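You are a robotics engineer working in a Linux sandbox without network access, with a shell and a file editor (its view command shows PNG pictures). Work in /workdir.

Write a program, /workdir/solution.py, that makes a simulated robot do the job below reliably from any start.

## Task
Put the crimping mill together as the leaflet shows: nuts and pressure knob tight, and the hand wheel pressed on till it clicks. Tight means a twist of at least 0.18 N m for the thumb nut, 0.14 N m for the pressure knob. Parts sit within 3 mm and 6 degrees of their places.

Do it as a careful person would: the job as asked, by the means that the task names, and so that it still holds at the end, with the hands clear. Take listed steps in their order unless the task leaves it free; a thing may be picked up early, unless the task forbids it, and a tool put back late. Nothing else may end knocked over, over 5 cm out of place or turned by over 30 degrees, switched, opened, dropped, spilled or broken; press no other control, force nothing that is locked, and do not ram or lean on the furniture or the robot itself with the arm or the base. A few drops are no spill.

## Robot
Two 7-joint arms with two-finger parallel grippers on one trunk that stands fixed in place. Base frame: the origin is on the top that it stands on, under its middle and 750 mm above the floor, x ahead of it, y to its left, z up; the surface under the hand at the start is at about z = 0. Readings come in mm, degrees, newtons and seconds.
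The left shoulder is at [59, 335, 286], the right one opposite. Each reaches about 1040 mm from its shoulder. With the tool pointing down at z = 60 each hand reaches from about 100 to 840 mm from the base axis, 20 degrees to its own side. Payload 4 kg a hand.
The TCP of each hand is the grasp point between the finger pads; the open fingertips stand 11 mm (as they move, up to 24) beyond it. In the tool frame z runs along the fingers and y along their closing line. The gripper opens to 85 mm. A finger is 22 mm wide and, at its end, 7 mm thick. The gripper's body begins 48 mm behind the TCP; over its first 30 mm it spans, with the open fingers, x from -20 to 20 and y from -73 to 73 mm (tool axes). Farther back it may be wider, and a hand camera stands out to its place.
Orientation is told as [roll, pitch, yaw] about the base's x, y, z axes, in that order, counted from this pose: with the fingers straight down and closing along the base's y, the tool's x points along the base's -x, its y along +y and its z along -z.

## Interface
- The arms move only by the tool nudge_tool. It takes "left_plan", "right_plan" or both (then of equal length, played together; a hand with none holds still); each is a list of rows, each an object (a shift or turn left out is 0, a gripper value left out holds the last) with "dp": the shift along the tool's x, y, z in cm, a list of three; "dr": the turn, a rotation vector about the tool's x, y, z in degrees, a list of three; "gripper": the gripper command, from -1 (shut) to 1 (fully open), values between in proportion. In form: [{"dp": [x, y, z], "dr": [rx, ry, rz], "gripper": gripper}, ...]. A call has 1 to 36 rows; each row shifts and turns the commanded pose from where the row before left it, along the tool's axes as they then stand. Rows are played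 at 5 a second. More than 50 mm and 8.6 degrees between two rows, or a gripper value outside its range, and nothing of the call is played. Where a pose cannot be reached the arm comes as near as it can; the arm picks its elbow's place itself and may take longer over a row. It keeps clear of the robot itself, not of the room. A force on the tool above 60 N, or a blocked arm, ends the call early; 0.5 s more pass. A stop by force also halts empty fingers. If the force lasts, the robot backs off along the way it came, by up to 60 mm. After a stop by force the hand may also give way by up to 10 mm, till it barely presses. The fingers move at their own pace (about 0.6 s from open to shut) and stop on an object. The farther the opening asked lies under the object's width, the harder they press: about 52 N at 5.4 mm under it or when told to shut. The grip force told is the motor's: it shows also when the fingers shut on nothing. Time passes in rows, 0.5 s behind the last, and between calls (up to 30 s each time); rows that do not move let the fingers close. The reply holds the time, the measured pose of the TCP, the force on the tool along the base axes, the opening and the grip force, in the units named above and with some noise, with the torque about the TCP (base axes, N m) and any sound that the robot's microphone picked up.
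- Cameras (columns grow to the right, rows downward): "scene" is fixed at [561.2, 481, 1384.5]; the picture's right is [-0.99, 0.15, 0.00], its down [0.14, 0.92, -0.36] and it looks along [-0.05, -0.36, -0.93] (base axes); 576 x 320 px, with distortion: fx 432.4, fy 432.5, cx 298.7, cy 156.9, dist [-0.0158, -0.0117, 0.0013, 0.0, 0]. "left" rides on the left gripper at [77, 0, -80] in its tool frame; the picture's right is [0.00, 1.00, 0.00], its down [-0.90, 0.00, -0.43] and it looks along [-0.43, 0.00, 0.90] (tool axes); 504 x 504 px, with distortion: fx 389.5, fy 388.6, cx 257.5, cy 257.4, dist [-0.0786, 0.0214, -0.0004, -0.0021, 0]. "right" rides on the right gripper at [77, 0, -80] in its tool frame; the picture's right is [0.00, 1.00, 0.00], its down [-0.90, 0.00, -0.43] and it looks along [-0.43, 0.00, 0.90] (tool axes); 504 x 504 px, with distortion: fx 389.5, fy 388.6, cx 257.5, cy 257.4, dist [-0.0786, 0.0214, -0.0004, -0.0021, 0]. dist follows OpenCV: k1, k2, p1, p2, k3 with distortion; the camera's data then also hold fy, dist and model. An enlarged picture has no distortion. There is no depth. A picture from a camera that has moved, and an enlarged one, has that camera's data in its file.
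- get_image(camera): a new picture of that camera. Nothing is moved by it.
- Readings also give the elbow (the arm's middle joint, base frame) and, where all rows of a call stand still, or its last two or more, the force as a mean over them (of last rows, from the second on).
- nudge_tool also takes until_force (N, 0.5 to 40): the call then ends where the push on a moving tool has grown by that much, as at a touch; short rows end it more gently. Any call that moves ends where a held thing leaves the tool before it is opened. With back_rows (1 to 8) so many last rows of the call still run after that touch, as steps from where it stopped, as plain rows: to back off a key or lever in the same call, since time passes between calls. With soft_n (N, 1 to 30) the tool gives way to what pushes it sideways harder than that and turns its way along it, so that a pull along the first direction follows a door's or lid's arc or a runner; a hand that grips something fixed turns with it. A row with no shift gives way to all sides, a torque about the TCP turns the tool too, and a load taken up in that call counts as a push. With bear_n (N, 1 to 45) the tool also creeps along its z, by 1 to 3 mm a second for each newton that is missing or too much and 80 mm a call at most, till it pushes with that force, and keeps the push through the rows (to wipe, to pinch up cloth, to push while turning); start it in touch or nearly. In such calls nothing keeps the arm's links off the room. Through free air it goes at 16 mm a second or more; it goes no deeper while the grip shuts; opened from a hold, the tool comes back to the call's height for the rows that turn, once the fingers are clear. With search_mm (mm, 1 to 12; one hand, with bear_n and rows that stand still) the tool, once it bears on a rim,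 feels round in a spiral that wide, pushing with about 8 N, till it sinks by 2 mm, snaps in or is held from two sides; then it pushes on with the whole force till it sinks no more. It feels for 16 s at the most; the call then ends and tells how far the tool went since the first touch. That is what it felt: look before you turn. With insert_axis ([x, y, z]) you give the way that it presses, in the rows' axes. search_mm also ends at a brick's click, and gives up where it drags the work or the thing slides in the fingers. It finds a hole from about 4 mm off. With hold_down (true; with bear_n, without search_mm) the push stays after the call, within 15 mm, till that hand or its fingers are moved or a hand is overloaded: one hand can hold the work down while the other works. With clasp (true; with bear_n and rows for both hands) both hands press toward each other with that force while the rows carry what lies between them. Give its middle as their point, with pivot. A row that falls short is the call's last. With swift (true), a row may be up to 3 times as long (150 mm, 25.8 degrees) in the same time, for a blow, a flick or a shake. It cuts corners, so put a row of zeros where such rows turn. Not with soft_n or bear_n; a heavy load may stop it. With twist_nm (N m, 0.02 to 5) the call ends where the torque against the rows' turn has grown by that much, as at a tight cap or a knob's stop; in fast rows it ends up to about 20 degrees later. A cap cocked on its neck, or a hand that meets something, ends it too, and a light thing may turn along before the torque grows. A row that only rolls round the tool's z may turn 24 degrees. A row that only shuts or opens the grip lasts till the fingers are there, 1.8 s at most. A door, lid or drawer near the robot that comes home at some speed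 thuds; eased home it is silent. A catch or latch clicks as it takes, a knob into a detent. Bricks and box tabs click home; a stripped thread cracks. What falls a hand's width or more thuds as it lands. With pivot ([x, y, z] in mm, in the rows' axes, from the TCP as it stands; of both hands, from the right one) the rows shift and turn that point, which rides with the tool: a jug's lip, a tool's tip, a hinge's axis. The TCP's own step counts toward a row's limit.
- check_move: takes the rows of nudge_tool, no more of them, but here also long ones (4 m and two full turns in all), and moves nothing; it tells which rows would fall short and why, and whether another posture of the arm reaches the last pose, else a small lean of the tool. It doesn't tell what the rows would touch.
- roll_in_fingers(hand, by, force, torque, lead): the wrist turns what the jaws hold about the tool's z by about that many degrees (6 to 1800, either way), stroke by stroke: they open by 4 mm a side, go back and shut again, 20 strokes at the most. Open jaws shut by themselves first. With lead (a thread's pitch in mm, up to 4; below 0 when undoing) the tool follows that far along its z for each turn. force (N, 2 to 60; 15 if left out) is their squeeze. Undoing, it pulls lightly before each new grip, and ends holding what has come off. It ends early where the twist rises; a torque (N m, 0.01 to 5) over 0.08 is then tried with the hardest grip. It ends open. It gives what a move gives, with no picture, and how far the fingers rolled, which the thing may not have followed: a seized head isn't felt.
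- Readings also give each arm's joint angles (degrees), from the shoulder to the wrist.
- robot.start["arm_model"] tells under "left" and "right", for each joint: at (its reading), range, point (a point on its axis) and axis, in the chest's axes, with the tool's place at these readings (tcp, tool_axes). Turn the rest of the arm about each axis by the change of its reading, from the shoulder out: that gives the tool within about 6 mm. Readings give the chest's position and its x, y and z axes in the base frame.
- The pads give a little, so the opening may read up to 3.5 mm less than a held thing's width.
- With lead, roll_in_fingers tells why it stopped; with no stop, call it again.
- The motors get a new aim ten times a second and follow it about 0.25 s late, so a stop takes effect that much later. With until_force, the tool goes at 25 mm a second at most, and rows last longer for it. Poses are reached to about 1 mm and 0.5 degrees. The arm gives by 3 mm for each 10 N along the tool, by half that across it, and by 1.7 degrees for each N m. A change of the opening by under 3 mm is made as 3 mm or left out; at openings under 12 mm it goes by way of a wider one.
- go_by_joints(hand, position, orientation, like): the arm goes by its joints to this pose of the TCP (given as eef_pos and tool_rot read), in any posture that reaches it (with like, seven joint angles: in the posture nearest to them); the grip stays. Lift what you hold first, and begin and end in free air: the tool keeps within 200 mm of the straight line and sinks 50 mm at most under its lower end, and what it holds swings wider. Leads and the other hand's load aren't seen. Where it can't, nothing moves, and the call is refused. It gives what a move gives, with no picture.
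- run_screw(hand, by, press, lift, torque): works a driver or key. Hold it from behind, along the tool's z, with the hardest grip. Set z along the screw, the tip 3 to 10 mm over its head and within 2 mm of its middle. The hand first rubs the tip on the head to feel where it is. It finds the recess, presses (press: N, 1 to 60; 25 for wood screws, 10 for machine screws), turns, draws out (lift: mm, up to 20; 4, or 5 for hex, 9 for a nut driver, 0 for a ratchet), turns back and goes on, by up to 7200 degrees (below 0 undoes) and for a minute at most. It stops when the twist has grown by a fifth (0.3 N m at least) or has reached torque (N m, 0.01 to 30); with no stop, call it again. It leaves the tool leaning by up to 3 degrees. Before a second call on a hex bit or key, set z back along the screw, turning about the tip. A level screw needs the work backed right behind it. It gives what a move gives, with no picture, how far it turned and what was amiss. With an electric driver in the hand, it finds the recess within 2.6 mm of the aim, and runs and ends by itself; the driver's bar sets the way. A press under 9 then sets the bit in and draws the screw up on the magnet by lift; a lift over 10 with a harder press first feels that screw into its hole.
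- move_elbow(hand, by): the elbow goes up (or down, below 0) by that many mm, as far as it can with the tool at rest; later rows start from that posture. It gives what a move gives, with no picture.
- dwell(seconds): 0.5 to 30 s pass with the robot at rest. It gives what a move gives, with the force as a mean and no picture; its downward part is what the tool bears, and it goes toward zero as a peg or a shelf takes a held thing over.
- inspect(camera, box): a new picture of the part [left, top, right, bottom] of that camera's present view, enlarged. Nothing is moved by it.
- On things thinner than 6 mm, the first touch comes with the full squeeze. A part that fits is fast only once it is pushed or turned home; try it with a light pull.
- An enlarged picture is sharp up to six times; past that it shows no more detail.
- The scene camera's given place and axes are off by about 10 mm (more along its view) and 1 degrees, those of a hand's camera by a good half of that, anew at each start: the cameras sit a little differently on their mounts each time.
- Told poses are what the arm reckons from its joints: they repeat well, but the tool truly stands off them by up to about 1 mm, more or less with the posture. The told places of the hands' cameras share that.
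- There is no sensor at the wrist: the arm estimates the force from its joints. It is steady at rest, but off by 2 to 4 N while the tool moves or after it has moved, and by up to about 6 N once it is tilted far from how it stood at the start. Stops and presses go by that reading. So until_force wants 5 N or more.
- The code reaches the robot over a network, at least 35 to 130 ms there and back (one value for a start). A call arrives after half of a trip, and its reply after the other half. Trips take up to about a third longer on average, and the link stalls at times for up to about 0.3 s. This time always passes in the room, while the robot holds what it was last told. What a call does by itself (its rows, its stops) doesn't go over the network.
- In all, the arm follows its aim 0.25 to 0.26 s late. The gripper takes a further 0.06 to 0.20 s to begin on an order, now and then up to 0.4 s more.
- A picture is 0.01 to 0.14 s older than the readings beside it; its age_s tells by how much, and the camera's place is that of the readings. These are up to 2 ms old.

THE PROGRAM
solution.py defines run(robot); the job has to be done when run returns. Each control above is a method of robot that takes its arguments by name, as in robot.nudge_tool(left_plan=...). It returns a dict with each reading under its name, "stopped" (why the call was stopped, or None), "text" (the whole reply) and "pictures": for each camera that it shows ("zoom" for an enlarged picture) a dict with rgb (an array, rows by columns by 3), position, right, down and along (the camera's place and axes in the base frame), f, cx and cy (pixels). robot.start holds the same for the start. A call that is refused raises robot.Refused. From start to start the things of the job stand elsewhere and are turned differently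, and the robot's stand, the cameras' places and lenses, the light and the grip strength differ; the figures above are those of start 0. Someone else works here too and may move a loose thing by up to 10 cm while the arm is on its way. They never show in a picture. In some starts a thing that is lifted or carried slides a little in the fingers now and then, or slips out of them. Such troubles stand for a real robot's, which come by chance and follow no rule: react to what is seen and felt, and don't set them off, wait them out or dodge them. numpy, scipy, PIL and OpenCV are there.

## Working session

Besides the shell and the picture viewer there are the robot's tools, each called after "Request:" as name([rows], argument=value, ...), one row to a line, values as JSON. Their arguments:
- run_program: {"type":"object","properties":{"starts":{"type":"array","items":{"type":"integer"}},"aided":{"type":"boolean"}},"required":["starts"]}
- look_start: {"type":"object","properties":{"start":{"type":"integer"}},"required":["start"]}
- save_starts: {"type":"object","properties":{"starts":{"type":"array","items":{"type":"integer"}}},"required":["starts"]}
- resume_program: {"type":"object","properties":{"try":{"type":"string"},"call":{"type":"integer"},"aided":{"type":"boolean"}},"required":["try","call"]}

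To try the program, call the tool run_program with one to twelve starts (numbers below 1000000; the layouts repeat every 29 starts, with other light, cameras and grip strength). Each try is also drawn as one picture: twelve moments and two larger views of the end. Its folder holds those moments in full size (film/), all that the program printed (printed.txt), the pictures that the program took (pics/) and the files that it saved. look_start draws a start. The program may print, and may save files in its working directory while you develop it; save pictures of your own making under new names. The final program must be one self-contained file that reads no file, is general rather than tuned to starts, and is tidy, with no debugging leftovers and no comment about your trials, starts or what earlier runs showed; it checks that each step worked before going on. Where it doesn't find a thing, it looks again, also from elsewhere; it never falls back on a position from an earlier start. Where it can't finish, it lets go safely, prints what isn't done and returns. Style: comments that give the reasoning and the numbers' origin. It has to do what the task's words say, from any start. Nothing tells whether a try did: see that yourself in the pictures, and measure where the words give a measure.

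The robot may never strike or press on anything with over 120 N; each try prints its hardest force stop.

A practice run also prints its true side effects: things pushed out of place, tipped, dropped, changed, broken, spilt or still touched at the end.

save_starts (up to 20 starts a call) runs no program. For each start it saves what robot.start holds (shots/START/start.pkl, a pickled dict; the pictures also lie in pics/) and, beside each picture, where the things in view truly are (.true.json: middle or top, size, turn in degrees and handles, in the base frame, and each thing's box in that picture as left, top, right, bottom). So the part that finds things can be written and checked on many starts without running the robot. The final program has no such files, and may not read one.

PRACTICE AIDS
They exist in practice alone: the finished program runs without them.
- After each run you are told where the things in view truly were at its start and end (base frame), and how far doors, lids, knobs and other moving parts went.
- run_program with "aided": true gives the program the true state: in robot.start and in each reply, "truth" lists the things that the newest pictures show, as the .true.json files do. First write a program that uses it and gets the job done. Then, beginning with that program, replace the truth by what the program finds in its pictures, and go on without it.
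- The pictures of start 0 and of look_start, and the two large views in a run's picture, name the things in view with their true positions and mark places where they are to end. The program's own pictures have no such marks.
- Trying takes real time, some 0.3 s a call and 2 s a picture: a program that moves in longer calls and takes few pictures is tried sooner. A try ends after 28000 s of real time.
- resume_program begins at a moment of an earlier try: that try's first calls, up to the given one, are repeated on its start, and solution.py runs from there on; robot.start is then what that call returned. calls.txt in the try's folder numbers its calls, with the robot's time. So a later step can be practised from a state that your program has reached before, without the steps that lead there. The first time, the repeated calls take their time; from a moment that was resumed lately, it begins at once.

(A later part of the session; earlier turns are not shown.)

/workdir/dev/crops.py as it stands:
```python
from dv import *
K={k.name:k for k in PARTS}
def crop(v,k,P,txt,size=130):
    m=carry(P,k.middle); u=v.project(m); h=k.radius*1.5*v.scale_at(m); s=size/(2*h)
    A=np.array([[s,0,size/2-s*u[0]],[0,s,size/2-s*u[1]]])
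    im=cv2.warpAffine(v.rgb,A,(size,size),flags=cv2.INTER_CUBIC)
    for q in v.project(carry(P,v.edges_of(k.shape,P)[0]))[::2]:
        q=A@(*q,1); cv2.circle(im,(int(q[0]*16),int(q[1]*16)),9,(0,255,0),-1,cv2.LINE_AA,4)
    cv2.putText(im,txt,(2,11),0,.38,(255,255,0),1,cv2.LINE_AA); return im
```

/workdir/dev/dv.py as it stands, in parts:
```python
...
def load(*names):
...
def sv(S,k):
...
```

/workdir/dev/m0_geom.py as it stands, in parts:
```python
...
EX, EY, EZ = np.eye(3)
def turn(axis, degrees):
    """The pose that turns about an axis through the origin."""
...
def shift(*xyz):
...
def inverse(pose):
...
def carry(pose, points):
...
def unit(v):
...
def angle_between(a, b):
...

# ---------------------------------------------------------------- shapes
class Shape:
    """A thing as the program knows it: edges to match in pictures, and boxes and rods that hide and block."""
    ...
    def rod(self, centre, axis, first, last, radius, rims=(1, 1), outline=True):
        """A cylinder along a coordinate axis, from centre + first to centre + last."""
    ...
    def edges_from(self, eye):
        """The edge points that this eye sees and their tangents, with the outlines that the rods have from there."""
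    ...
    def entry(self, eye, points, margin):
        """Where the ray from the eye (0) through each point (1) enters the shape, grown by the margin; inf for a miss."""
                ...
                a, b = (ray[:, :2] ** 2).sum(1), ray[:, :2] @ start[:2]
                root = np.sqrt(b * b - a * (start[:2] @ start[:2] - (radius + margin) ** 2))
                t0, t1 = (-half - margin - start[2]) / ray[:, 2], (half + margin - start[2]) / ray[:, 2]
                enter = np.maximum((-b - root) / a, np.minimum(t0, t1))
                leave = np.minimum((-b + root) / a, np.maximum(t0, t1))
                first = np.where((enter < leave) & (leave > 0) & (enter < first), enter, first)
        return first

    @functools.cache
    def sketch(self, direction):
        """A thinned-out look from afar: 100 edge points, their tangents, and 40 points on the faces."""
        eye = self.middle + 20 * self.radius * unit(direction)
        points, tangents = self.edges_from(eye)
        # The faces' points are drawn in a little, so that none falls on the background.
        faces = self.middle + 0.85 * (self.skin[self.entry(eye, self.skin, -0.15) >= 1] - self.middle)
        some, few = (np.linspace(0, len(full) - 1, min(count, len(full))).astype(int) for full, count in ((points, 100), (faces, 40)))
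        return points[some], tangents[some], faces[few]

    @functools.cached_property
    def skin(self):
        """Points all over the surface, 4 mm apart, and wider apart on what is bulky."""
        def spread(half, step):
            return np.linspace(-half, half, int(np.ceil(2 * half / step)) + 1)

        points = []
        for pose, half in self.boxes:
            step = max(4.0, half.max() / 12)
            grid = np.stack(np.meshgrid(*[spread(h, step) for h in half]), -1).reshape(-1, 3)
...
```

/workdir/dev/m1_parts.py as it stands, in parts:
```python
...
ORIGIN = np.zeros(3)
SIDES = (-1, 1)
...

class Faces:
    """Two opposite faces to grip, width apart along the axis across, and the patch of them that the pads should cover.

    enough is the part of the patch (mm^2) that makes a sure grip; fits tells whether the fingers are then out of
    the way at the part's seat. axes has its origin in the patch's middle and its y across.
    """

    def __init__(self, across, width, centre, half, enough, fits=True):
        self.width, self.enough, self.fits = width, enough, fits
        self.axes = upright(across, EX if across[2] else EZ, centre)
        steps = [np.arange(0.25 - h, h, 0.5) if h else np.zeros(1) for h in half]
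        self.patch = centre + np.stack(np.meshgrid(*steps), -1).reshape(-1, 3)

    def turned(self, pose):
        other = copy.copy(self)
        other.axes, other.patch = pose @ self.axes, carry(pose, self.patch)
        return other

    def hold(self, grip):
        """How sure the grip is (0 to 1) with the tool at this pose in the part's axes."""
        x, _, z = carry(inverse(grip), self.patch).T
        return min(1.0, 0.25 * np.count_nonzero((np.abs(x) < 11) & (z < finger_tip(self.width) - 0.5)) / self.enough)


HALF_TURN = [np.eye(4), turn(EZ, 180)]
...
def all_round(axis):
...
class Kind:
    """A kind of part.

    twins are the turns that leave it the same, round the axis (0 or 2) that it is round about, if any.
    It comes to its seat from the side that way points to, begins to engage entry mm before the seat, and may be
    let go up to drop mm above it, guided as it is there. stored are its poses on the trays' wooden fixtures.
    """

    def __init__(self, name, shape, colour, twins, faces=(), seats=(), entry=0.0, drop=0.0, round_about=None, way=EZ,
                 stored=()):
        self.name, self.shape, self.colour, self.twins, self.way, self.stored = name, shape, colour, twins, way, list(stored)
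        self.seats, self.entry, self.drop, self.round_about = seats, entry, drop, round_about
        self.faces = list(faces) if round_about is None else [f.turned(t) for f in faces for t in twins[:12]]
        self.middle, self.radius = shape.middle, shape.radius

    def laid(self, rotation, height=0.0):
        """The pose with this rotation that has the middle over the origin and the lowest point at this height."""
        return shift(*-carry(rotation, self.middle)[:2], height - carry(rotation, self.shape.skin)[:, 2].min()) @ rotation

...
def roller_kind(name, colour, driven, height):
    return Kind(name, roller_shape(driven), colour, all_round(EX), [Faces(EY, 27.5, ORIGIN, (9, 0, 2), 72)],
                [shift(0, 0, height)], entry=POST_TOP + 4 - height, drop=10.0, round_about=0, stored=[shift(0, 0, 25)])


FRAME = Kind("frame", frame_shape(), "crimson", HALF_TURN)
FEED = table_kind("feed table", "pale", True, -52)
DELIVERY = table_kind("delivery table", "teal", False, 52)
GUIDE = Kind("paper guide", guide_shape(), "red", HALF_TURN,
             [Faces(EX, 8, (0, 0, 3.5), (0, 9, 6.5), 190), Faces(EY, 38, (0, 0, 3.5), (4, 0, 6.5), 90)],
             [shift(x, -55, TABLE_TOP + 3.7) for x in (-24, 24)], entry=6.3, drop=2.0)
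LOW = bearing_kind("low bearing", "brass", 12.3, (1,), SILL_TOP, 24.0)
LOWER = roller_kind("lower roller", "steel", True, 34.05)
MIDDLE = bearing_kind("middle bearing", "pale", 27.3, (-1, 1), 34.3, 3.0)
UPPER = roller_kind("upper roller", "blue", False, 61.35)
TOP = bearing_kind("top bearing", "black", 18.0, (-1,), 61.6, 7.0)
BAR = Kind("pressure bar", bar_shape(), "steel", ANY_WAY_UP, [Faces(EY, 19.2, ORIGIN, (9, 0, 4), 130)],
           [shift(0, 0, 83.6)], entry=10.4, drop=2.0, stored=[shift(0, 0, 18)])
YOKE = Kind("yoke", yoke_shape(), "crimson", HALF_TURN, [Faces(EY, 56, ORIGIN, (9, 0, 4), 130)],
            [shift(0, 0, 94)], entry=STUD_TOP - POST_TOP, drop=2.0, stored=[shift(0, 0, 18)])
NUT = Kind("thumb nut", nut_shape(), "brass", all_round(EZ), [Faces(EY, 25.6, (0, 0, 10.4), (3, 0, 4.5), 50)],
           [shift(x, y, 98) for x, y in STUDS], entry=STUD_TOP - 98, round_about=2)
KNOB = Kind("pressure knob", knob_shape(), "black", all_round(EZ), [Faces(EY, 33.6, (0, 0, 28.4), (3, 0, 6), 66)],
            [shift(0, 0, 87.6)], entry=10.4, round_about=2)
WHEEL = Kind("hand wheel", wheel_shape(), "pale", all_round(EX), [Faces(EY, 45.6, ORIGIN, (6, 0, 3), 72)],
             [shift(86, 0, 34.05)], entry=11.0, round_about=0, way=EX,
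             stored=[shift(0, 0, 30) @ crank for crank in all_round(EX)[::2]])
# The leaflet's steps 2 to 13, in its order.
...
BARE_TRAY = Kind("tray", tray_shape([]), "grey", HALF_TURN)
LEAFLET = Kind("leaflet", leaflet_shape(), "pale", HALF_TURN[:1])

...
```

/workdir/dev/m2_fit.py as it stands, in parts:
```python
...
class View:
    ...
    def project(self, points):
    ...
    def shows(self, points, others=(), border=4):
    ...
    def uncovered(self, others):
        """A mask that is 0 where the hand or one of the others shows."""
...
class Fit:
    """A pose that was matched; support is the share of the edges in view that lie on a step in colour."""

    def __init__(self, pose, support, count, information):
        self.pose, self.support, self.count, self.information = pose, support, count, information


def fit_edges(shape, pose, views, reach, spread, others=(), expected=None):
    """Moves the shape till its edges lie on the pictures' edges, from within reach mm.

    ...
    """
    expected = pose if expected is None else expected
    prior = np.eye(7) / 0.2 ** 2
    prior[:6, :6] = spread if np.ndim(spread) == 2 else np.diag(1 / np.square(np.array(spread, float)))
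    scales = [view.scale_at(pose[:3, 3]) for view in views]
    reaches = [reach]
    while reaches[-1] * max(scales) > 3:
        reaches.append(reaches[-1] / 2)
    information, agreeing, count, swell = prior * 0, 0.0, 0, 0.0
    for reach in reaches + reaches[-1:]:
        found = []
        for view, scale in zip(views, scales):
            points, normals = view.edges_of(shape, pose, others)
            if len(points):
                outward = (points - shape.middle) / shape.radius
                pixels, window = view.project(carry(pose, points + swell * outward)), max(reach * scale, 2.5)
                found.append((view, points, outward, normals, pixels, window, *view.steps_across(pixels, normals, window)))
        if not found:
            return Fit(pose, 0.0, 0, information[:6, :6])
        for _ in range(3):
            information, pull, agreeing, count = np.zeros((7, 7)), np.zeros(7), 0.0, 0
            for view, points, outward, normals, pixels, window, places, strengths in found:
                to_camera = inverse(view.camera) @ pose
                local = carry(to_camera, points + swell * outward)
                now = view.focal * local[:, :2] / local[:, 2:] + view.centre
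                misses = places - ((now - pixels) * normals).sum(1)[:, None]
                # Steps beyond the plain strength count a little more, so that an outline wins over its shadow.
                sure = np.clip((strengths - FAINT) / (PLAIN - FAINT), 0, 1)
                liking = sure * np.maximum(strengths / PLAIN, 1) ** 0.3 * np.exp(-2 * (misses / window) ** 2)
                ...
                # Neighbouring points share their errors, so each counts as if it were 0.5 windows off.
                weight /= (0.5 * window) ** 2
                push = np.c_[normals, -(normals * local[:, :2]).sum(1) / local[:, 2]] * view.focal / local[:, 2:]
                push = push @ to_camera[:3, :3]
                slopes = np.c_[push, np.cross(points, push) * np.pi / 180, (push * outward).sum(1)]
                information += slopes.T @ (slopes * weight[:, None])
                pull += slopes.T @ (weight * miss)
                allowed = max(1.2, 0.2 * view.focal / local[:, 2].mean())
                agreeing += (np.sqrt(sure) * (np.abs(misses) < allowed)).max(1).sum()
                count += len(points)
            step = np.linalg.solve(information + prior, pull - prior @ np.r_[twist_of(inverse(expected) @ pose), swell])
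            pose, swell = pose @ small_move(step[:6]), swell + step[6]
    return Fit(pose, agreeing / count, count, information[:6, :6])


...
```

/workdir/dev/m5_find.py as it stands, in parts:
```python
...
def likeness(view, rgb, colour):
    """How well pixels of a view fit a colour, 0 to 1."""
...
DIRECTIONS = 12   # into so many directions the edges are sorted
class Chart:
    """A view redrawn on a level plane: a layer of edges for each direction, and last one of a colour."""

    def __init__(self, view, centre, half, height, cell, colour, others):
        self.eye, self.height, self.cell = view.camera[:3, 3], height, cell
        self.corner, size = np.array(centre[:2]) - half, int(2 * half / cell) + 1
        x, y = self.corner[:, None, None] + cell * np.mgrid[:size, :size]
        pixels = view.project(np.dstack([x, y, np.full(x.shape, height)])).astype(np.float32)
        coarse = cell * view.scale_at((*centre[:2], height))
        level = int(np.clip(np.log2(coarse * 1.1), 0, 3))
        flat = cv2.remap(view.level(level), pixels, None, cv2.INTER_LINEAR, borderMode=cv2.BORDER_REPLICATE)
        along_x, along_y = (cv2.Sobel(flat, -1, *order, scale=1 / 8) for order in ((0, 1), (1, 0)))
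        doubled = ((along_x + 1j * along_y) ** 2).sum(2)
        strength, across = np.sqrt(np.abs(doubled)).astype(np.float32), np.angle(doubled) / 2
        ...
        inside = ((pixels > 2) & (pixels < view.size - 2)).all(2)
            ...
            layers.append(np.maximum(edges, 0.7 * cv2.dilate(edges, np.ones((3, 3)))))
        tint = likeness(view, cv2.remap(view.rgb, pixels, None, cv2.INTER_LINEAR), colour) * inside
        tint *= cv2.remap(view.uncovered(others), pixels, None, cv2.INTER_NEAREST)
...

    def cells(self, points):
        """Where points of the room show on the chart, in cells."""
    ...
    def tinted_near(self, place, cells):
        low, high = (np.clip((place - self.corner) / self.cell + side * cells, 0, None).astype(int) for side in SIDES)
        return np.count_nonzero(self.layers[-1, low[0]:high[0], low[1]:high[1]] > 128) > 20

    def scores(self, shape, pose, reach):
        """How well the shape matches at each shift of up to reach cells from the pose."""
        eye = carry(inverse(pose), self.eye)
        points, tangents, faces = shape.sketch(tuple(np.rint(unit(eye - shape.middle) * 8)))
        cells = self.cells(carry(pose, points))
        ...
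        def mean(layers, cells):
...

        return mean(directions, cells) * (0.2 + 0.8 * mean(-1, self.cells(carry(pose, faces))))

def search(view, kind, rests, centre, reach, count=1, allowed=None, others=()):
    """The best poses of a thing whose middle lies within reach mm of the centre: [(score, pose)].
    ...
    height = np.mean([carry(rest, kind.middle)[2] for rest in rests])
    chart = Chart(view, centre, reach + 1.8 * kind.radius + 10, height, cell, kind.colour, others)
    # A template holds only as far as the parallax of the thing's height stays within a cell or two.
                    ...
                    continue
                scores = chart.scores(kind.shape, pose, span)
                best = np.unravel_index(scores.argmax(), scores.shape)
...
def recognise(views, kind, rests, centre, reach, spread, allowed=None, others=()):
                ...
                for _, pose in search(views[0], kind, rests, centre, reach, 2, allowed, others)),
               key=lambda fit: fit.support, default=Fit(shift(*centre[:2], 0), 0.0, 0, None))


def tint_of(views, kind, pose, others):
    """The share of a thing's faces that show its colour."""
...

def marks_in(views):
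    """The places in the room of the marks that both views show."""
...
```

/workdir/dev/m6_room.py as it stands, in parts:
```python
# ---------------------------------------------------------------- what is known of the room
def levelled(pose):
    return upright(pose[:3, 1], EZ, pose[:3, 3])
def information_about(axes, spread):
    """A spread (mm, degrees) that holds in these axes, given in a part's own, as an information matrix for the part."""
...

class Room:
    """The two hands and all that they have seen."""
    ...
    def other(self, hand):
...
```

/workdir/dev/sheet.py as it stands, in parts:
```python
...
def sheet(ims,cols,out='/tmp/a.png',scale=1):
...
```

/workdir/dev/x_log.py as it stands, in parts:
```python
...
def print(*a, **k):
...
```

View /tmp/a.png

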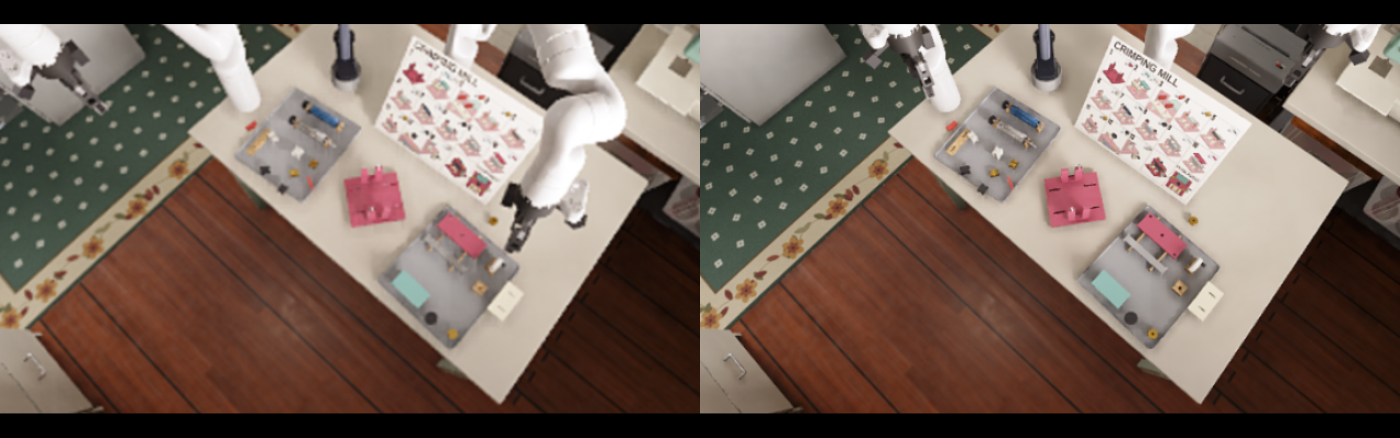

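```bash
cd /workdir/dev; python3 - <<'E'
s=open('m0_geom.py').read()
a=s.index('    @functools.cache\n    def sketch'); b=s.index('    @functools.cached_property\n    def skin')
s=s[:a]+'''    def sketch(self, eye):
        """A thinned-out look from the eye's side: 100 edge points, their tangents, and 60 points on the faces."""
        return self.sketch_from(tuple(np.rint(unit(eye - self.middle) * 8)))

    @functools.cache
    def sketch_from(self, direction):
        eye = self.middle + 20 * self.radius * unit(direction)
        points, tangents = self.edges_from(eye)
        # Edges of a rare direction get more than their share, else any long line would match a long part.
        axes = np.abs(tangents).argmax(1)
        shares = np.cumsum(np.bincount(axes)[axes] ** -0.5)
        some = np.searchsorted(shares, (np.arange(100) + 0.5) / 100 * shares[-1])
        faces = self.skin[self.entry(eye, self.skin, -0.15) >= 1]
        return points[some], tangents[some], faces[np.linspace(0, len(faces) - 1, 60).astype(int)]

'''+s[b:]
open('m0_geom.py','w').write(s)

s=open('m1_parts.py').read()
s=s.replace('''stored are its poses on the trays' wooden fixtures.
''','''stored are its poses on the trays' wooden fixtures.
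    Over the span of x that black gives, it is black instead of its colour.
''')
s=s.replace("                 stored=()):\n","                 stored=(), black=(0, 0)):\n")
s=s.replace("        self.middle, self.radius = shape.middle, shape.radius\n","        self.middle, self.radius, self.black = shape.middle, shape.radius, black\n")
s=s.replace('''    def laid(self''','''    def patches(self, eye):
        """Points that this eye (own axes) should see in each colour, drawn in so that none falls on the background."""
        faces = self.shape.sketch(eye)[2]
        black = (faces[:, 0] > self.black[0]) & (faces[:, 0] < self.black[1])
        groups = [(self.colour, faces[~black])] + [("black", faces[black])] * (black.sum() > 1)
        return [(colour, 0.8 * points + 0.2 * points.mean(0)) for colour, points in groups]

    def laid(self''')
s=s.replace("round_about=0, stored=[shift(0, 0, 25)])","round_about=0,\n                stored=[shift(0, 0, 25)], black=(-81.5, -71.5))")
s=s.replace("all_round(EX)[::2]])","all_round(EX)[::2]], black=(9, 23))")
s=s.replace('''class Faces:''','''def stand_shape():
    """What of the robot itself stands on the table: the mast in its middle and the feet of the arms."""
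    shape = Shape()
    shape.rod(ORIGIN, 2, 0, 330, 55, rims=(0, 0), outline=False)
    for side in SIDES:
        shape.rod(np.array([60, 330 * side, 0]), 2, 0, 330, 50, rims=(0, 0), outline=False)
    return shape


class Faces:''')
s=s.replace('''LEAFLET = Kind(''','''STAND = Kind("robot's stand", stand_shape(), "pale", HALF_TURN[:1])
LEAFLET = Kind(''')
open('m1_parts.py','w').write(s)

s=open('m2_fit.py').read()
s=s.replace('''    """A pose that was matched; support is the share of the edges in view that lie on a step in colour."""

    def __init__(self, pose, support, count, information):
        self.pose, self.support, self.count, self.information = pose, support, count, information
''','''    """A pose that was matched; support is the share of the edges in view that lie on a step in colour.

    In it, edges count less than by their number where many run the same way.
    """

    def __init__(self, pose, support=0.0, count=0, information=None):
        self.pose, self.support, self.count, self.information = pose, support, count, information
''')
s=s.replace("    information, agreeing, count, swell = prior * 0, 0.0, 0, 0.0\n","    swell = 0.0\n")
s=s.replace("return Fit(pose, 0.0, 0, information[:6, :6])","return Fit(pose)")
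s=s.replace("information, pull, agreeing, count = np.zeros((7, 7)), np.zeros(7), 0.0, 0","information, pull, agreeing, shares = np.zeros((7, 7)), np.zeros(7), [], []")
s=s.replace('''                agreeing += (np.sqrt(sure) * (np.abs(misses) < allowed)).max(1).sum()
                count += len(points)
''','''                agreeing.append((np.sqrt(sure) * (np.abs(misses) < allowed)).max(1))
                ways = np.rint(np.arctan2(*normals.T) * 6 / np.pi).astype(int) % 6
                shares.append(np.maximum(np.bincount(ways)[ways], 12) ** -0.5)
''')
s=s.replace("    return Fit(pose, agreeing / count, count, information[:6, :6])","    agreeing = np.concatenate(agreeing)\n    return Fit(pose, np.average(agreeing, weights=np.concatenate(shares)), len(agreeing), information[:6, :6])")
open('m2_fit.py','w').write(s)

s=open('m5_find.py').read()
s=s.replace('''a layer of edges for each direction, and last one of a colour."""''','''a layer of edges for each direction, and one for each of some colours."""''')
s=s.replace("height, cell, colour, others):","height, cell, colours, others):")
a=s.index('        tint = likeness('); b=s.index('    def cells(self')
s=s[:a]+'''        rgb = cv2.remap(view.rgb, pixels, None, cv2.INTER_LINEAR)
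        free = inside * cv2.remap(view.uncovered(others), pixels, None, cv2.INTER_NEAREST)
        self.layer_of = {colour: DIRECTIONS + n for n, colour in enumerate(colours)}
        self.layers = (255 * np.array(layers + [likeness(view, rgb, colour) * free for colour in colours])).astype(np.uint8)

'''+s[b:]
s=s.replace("return np.count_nonzero(self.layers[-1, low[0]:high[0], low[1]:high[1]] > 128) > 20","return (self.layers[DIRECTIONS:, low[0]:high[0], low[1]:high[1]] > 128).sum((1, 2)).min() > 20")
s=s.replace('''    def scores(self, shape, pose, reach):
        """How well the shape matches''','''    def scores(self, kind, pose, reach):
        """How well a thing matches''')
s=s.replace("points, tangents, faces = shape.sketch(tuple(np.rint(unit(eye - shape.middle) * 8)))","points, tangents, _ = kind.shape.sketch(eye)")
s=s.replace("        return mean(directions, cells) * (0.2 + 0.8 * mean(-1, self.cells(carry(pose, faces))))",
"""        tints = [mean(self.layer_of[colour], self.cells(carry(pose, patch))) for colour, patch in kind.patches(eye)]
        return mean(directions, cells) * np.prod(0.2 + 0.8 * np.array(tints), axis=0) ** (1 / len(tints))""")
s=s.replace("cell, kind.colour, others)","cell, {kind.colour, *[\"black\"] * any(kind.black)}, others)")
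s=s.replace("chart.scores(kind.shape, pose, span)","chart.scores(kind, pose, span)")
s=s.replace("default=Fit(shift(*centre[:2], 0), 0.0, 0, None)","default=Fit(shift(*centre[:2], 0))")
a=s.index('def tint_of'); b=s.index('def marks_in')
s=s[:a]+'''def merit(fit, kind, views, others):
    """How surely a fit shows this kind of thing, 0 to 1: by its edges, its colours and how much of it is in view."""
    tints, in_view = {}, []
    for view in views:
        for colour, patch in kind.patches(carry(inverse(fit.pose), view.camera[:3, 3])):
            points = carry(fit.pose, patch)
            seen = view.shows(points, others)
            in_view += list(seen)
            if seen.any():
                x, y = view.project(points[seen]).astype(int).T
                tints.setdefault(colour, []).extend(likeness(view, view.rgb[y, x][None], colour)[0])
    tint = min((np.mean(shares) for shares in tints.values()), default=0)
    return fit.support * min(1.0, 0.4 + tint) * min(1.0, 0.4 + np.mean(in_view))


def read_part(views, kind, place, floor, others):
    """How a part lies that shows within 8 mm of the place, on a floor of this height: (merit, pose)."""
    resting = [shift(0, 0, floor) @ rest for rest in kind.rests] + kind.stored
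    # A small part may lie tipped on a tray's rim, by up to 30 degrees.
    tipped = [kind.laid(turn(turn(EZ, way)[:3, 0], 24) @ rest, 4) for rest in kind.rests for way in range(0, 360, 45)
              if kind.radius < 25 and kind.round_about is None]
    found = [(0.0, None)]
    for view in views:
        likely = search(view, kind, resting, place, 8, 3, None, others)
        likely += search(view, kind, resting[:1], place, 8, 1, None, others)
        level = [(start, (4, 4, 0.7, 0.7, 0.7, 6), 1.0) for _, start in likely]
        free = [(start, (4, 4, 4, 6, 6, 6), 0.95) for _, start in likely[:2] + search(view, kind, tipped, place, 8, 3, None, others)]
        for start, spread, odds in level + free:
            prior = information_about(inverse(start) @ shift(carry(start, kind.middle)), spread)
            fit = fit_edges(kind.shape, start, views, max(3, kind.radius / 20), prior, others)
            # An underside has fewer edges to miss, so it needs better support to be believed.
            upright_enough = kind.round_about == 0 or max((fit.pose @ twin)[2, 2] for twin in kind.twins) > 0.8
            found.append((merit(fit, kind, views, others) * odds * (1 if upright_enough else 0.92), fit.pose))
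    return max(found, key=lambda entry: entry[0])


def likely_places(views, kind, centre, reach, others):
    """Up to three places within reach mm of the centre where the views seem to show such a part."""
    rests = [shift(0, 0, 3) @ rest for rest in kind.rests] + kind.stored
    found = []
    for view in views:
        starts = []
        for _, pose in search(view, kind, rests, centre, reach, 40, None, others):
            if len(starts) < 6 and all(np.linalg.norm(pose[:3, 3] - other[:3, 3]) > 15 for other in starts):
                starts.append(pose)
        fits = [fit_edges(kind.shape, start, views, max(3, kind.radius / 20), (4, 4, 4, 6, 6, 6), others) for start in starts]
        found += [(merit(fit, kind, views, others), carry(fit.pose, kind.middle)) for fit in fits]
    places = []
    for _, middle in sorted(found, key=lambda entry: -entry[0]):
        if len(places) < 3 and all(np.linalg.norm(middle - place) > 10 for place in places):
            places.append(middle)
    return places


'''+s[b:]
open('m5_find.py','w').write(s)

s=open('m6_room.py').read()
a=s.index('def levelled'); b=s.index('class Room')
helpers=s[a:b]; s=s[:a]+s[b:]
open('m6_room.py','w').write(s)
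g=open('m0_geom.py').read()
g=g.replace('''# ---------------------------------------------------------------- shapes''',helpers+'''# ---------------------------------------------------------------- shapes''')
open('m0_geom.py','w').write(g)
E
cat > t2.py <<'E'
from dv import *
ORDER=[(DELIVERY,YOKE,FEED,BAR,WHEEL,KNOB,NUT),(UPPER,LOWER,GUIDE,LOW,TOP,MIDDLE)]
for n in map(int,sys.argv[1:]):
    S=pickle.load(open(f'../runs/026_start{n}/survey.pkl','rb')); out=[]; t0=time.time()
    for t in (0,1):
        if (n,t) in ((10,0),(15,0)): continue
        V=[sv(S,f'tray{t}{a}') for a in 'ab']; others=[(FRAME.shape,S['frame']),(STAND.shape,np.eye(4))]; T=S[f'T{t}']
        if n not in (1,10,13,19): others.append((LEAFLET.shape,S['leaflet']))
        for k in ORDER[t]:
            fl=lambda p: 5.0*(np.abs(carry(inverse(T),p)[:2])<(133,153)).all()
            R=sorted([read_part(V,k,p,fl(p),others) for p in likely_places(V,k,T[:3,3],250,others)],key=lambda e:-e[0])
            R=[r for r in R if r[1] is not None]; kept=[]
            for m,P in R:
                if all(np.linalg.norm(carry(P,k.middle)-carry(Q,k.middle))>k.radius for _,Q in kept): kept.append((m,P))
            for i,(m,P) in enumerate(kept):
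                out.append((t,k.name,i>=len(k.seats),P,m))
                if i<len(k.seats): others.append((k.shape,P))
    pickle.dump(out,open(f'/tmp/det{n}.pkl','wb')); print(n,'%.0fs'%(time.time()-t0),flush=True)
E
cat > t.py <<'E'
from crops import *
import collections
ims=[];ims2=[]; M=collections.defaultdict(list); X=collections.defaultdict(list)
for n in (0,1,2,10,13,15,19,21,24,26):
    S=pickle.load(open(f'../runs/026_start{n}/survey.pkl','rb')); V={t:[sv(S,f'tray{t}{a}') for a in 'ab'] for t in (0,1)}
    D=pickle.load(open(f'/tmp/det{n}.pkl','rb'))
    if len([d for d in D if not d[2]])!=(10 if n in (10,15) else 18): print(n,'count',len([d for d in D if not d[2]]))
    for t,name,extra,P,m in D:
        k=K[name]; (X if extra else M)[name].append(m); tilt=min(angle_between((P@w)[:3,2],EZ) for w in k.twins)
        tr=[x for x in S['truth'].values() if x['name'].endswith(k.name)]; mid=carry(P,k.middle); x=min(tr,key=lambda x:np.linalg.norm(x['centre']-mid)) if tr else None
        bad=x and (np.linalg.norm(x['centre']-mid)>4 or (k.round_about!=0 and abs(tilt-x['tilt'])>7))
        if not extra and (bad or k is WHEEL): print(n,name,'%.2f'%m,(mid-x['centre']).round(0) if x else '', '%.0f'%tilt,x and x['tilt']) if bad else 0; ims2+=[crop(v,k,P,f'{n} {name[:5]} {m:.2f}') for v in V[t]]
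        if extra and m>.45: ims+=[crop(v,k,P,f'{n} X {name[:5]} {m:.2f}') for v in V[t]]
for k in M: print('%-16s'%k,np.sort(M[k])[[0,1,len(M[k])//2]],np.sort(X[k])[::-1][:3])
sheet((ims2+ims)[:72],12)
E
(timeout 560 python3 t2.py 0 1 2 10 13 & timeout 560 python3 t2.py 15 19 21 24 26; wait) 2>&1 | tail -12 | tr '\n' ' '
```

```text
  File "m5_find.py", line 163, in likely_places     for _, pose in search(view, kind, rests, centre, reach, 40, None, others):                    ~~~~~~^^^^^^^^^^^^^^^^^^^^^^^^^^^^^^^^^^^^^^^^^^^^^^^^^^^^   File "m5_find.py", line 102, in search     scores = chart.scores(kind, pose, span)   File "m5_find.py", line 74, in scores     tints = [mean(self.layer_of[colour], self.cells(carry(pose, patch))) for colour, patch in kind.patches(eye)]                                                                                               ~~~~~~~~~~~~^^^^^   File "m1_parts.py", line 224, in patches     groups = [(self.colour, faces[~black])] + [("black", faces[black])] * (black.sum() > 1)                                               ~~~~~~~~~~~~~~~~~~~~~~~~~~^~~~~~~~~~~~~~~~~~~ TypeError: can't multiply sequence by non-int of type 'numpy.bool' 
```

```bash
cd /workdir/dev; sed -i 's/\* (black.sum() > 1)/* int(black.sum() > 1)/' m1_parts.py; export OMP_NUM_THREADS=1 OPENBLAS_NUM_THREADS=1; (timeout 570 python3 t2.py 0 1 2 10 13 & timeout 570 python3 t2.py 15 19 21 24 26; wait) 2>&1 | tail -12 | tr '\n' ' '
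```

```text
15 27s 0 84s 19 75s 1 76s 21 77s 2 83s 24 84s 10 25s 26 78s 13 78s 
```

```bash
cd /workdir/dev; python3 t.py
```

```text
1 thumb nut 0.66 [-219.   65.   -6.] 0 0
2 thumb nut 0.69 [-51. -96.  -0.] 0 3
13 thumb nut 0.76 [-226.  109.   -4.] 24 0
13 lower roller 0.65 [ 1. -0. -4.] 1 90
19 thumb nut 0.73 [-35. 114.  -5.] 7 0
19 top bearing 0.43 [145.  12.  11.] 18 0
21 thumb nut 0.86 [ 29. -49.  -1.] 0 0
21 paper guide 0.64 [2. 2. 5.] 164 16
24 thumb nut 0.84 [-303.  164.   -6.] 0 0
delivery table   [0.77 0.78 0.88] []
yoke             [0.77 0.84 0.93] []
feed table       [0.73 0.77 0.79] [0.31 0.28 0.28]
pressure bar     [0.67 0.69 0.79] [0.43 0.41 0.38]
hand wheel       [0.73 0.75 0.77] [0.42 0.31 0.29]
pressure knob    [0.72 0.73 0.8 ] [0.34 0.33 0.32]
thumb nut        [0.62 0.64 0.76] []
upper roller     [0.66 0.67 0.74] []
lower roller     [0.65 0.65 0.69] [0.28 0.26 0.22]
paper guide      [0.64 0.69 0.89] []
low bearing      [0.74 0.82 0.88] []
top bearing      [0.43 0.69 0.83] [0.47 0.46 0.44]
middle bearing   [0.66 0.73 0.89] [0.54 0.34 0.32]
```

View /tmp/a.png

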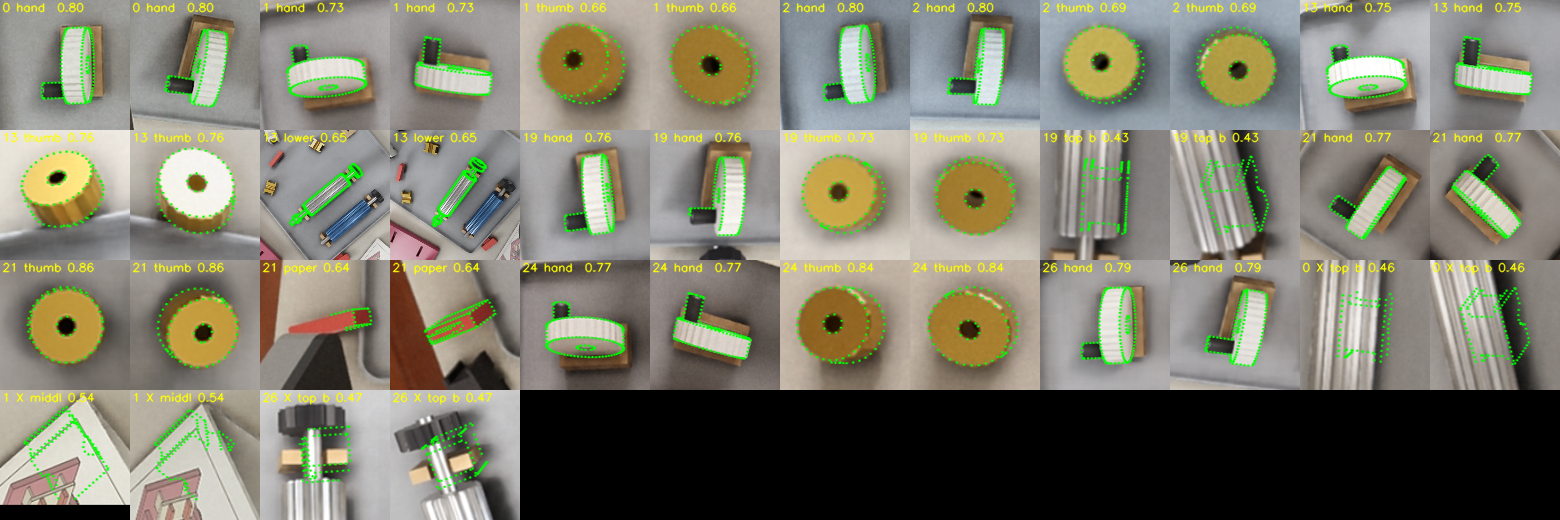

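```bash
cd /workdir/dev; cat x_exp.py; cut -c1-260 ../runs/024_start3/log.txt | head -34; grep -h "roll_i\|bear_n" ../runs/01[67]_start3/log.txt | cut -c1-420 | tail -7; grep -n "plan\|cost" ../runs/020_start3/log.txt | head -3 | cut -c1-200
```

```text
def run(robot):
    job = load_state(robot, "/workdir/runs/015_start3/state_339.pkl")
    for h in job.hands: h.aim = h.pose
    try:
        b, h = job.hands
        F = job.frame.pose
        job.scenery += [Thing(kind, job.frame.pose @ seat) for kind in (NUT, KNOB) for seat in kind.seats]
        def tell(tag, r):
            _print(tag, r.get("time_s"), carry(inverse(F), h.pose[:3, 3]).round(1), "F", (F[:3, :3].T @ h.reading("wrist_force")).round(0), "b", carry(inverse(F), b.pose[:3, 3]).round(1), (F[:3, :3].T @ b.reading("wrist_force")).round(0),
                   [l[:250] for l in r["text"].split("\n") if not l.startswith(("left", "right", "chest", "time_s"))] if r else "", repr(r.get("heard")))
        opts = []
        for lean, flip in itertools.product((10,), (0, 180)):
            P = F @ shift(-55, -12, 101) @ turn(EY, -lean) @ shift(0, 0, finger_tip(0)) @ FINGERS_DOWN @ turn(EZ, flip)
            opts.append((float(b.strain(P)) + max(0, job.relief().lift(carry(P, hand_shape(0).skin))), P)); _print(opts[-1][0], P[:3, 0])
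        P = min(opts, key=lambda o: o[0])[1]
        b.open_to(6)
        b.travel(P @ shift(0, 0, -4), job.relief())
        tell("hold", b.nudge([{}] * 12, bear_n=28, hold_down=True))
        for k in range(7):
            r = h.nudge([{"dp": (h.aim[:3, :3].T @ -F[:3, 0] * 0.4).tolist()}, {}, {}]); tell("push", r)
            if r["stopped"]: break
        for k in range(8):
            f = h.reading("wrist_force") @ F[:3, 0]
            if f < 3: break
            tell("back", h.nudge([{"dp": (h.aim[:3, :3].T @ F[:3, 0] * 0.06 * f).tolist()}, {}, {}]))
        tell("open", h.nudge([{"gripper": 0.4}]))
        tell("up", b.nudge([{"dp": [0, 0, -1.5]}] * 3))
    except Exception:
        print(traceback.format_exc()); _print(traceback.format_exc()[-600:])
   #340 t=482.6 real=6.6 nudge_ l n=1  p=[270.9, 581.4, 345.2] r=[-0.1, 0.0, -130.0] F=[-0.1, 1.1, -0.5] M=[-0.2, -0.11, 0.13] w=5.2 g=0.1  
   #341 t=489.1 real=25.8 nudge_ l n=29  p=[555.4, -58.5, 128.6] r=[0.0, -10.1, -112.2] F=[0.1, 2.4, 0.7] M=[-0.3, -0.03, 0.06] w=5.2 g=0.0  
   #342 t=492.0 real=17.5 nudge_ l n=12 {'bear_n': 28, 'hold_down': True} p=[557.3, -60.9, 122.6] r=[0.5, -9.8, -112.2] F=[-5.1, 9.3, 26.6] M=[0.03, 0.0, 0.14] w=4.8 g=2.2  
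   #343 t=493.2 real=7.8 nudge_ r n=3  p=[521.0, -205.1, 52.5] r=[30.3, -8.5, 62.7] F=[-2.3, -7.4, 0.4] M=[-0.03, 0.34, 0.17] w=42.8 g=50.5  
   #344 t=494.4 real=8.5 nudge_ r n=3  p=[521.2, -204.7, 52.5] r=[30.4, -8.1, 62.7] F=[-3.9, -12.1, 0.9] M=[-0.07, 0.47, 0.31] w=42.8 g=50.7  
   #345 t=495.6 real=8.8 nudge_ r n=3  p=[521.4, -204.2, 52.5] r=[30.4, -7.7, 62.6] F=[-5.6, -15.6, 0.6] M=[-0.31, 0.53, 0.41] w=42.8 g=50.7  
   #346 t=496.7 real=8.7 nudge_ r n=3  p=[521.6, -202.9, 52.3] r=[30.5, -7.5, 62.9] F=[-9.3, -20.7, 2.5] M=[-0.15, 0.49, 0.44] w=42.8 g=50.4  ['heard: snap']
   #347 t=497.9 real=7.7 nudge_ r n=3  p=[522.0, -202.7, 52.2] r=[30.6, -7.1, 62.9] F=[-13.2, -25.7, 4.4] M=[-0.21, 0.5, 0.44] w=42.8 g=50.5  
   #348 t=499.1 real=7.4 nudge_ r n=3  p=[522.5, -202.3, 52.2] r=[30.5, -6.6, 63.3] F=[-15.8, -26.1, 5.5] M=[-0.2, 0.67, 0.46] w=42.8 g=50.1  
   #349 t=500.3 real=7.5 nudge_ r n=3  p=[522.8, -201.5, 52.0] r=[30.4, -6.2, 63.7] F=[-16.4, -26.3, 7.6] M=[-0.3, 0.75, 0.47] w=42.8 g=50.3  
   #350 t=501.5 real=8.4 nudge_ r n=3  p=[521.7, -201.5, 52.2] r=[30.3, -7.8, 62.6] F=[-2.8, -7.8, 0.0] M=[-0.47, 0.44, 0.24] w=42.8 g=50.0  
   #351 t=502.6 real=7.4 nudge_ r n=3  p=[521.8, -201.7, 52.2] r=[30.2, -8.2, 62.5] F=[-0.2, -1.1, -1.6] M=[-0.43, 0.37, 0.14] w=42.4 g=49.7  
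   #352 t=503.9 real=6.6 nudge_ r n=1  p=[522.3, -200.7, 53.4] r=[30.0, -9.0, 62.6] F=[1.8, 1.3, -0.2] M=[-0.05, 0.4, 0.13] w=59.2 g=0.1  
   #353 t=505.1 real=3.4 nudge_ l n=3  p=[557.1, -55.1, 149.2] r=[0.1, -10.0, -112.6] F=[0.2, 1.3, -0.4] M=[-0.16, -0.09, 0.15] w=5.2 g=0.0  
   #358 t=483.5 real=8.5 nudge_ l n=3 {'bear_n': 6} p=[585.2, -71.2, 134.3] r=[0.7, -0.9, 82.7] F=[-1.5, 1.9, 4.4] M=[-0.1, -0.11, 0.17] w=23.5 g=50.6  
   #359 t=485.6 real=8.1 nudge_ l n=3 {'bear_n': 6} p=[585.6, -71.7, 134.1] r=[1.0, 0.4, 22.8] F=[-0.6, 2.3, 5.1] M=[-0.24, -0.08, 0.12] w=23.5 g=50.4  
   #360 t=487.8 real=8.7 nudge_ l n=3 {'bear_n': 6} p=[585.6, -72.4, 133.9] r=[0.4, 0.7, -37.3] F=[1.1, 0.0, 5.1] M=[-0.06, -0.31, 0.16] w=23.5 g=50.6  
   #356 t=541.2 real=117.8 roll_i l n=0 {'by': 540, 'force': 15, 'torque': 0.25, 'lead': 1.0} p=[585.2, -71.8, 132.6] r=[0.6, -1.6, 142.7] F=[0.1, 1.2, -0.3] M=[-0.23, -0.04, 0.28] w=35.7 g=0.0  ['fingers rolled: 540.0', 'strokes: 5']
   #357 t=587.1 real=105.3 roll_i l n=0 {'by': 540, 'force': 15, 'torque': 0.25, 'lead': 1.0} p=[584.9, -71.7, 131.6] r=[0.6, -1.6, 142.4] F=[1.0, 0.0, -0.6] M=[0.03, 0.17, 0.1] w=35.7 g=0.0  ['fingers rolled: 540.0', 'strokes: 5']
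   #358 t=632.9 real=101.6 roll_i l n=0 {'by': 540, 'force': 15, 'torque': 0.25, 'lead': 1.0} p=[585.4, -71.8, 130.2] r=[0.8, -1.8, 142.2] F=[1.9, 1.1, 1.3] M=[-0.03, 0.14, 0.16] w=35.7 g=0.1  ['fingers rolled: 540.0', 'strokes: 5']
   #359 t=671.0 real=91.4 roll_i l n=0 {'by': 540, 'force': 15, 'torque': 0.25, 'lead': 1.0} p=[585.4, -72.0, 129.2] r=[1.0, -1.8, 129.7] F=[0.7, 0.9, -0.7] M=[-0.18, 0.05, 0.14] w=35.7 g=0.0 the twist at the wrist rose to the torque asked for ['fingers rolled: 364.0', 'strokes: 5', 'stopped: the twist at the wrist rose to the torque asked for']
```

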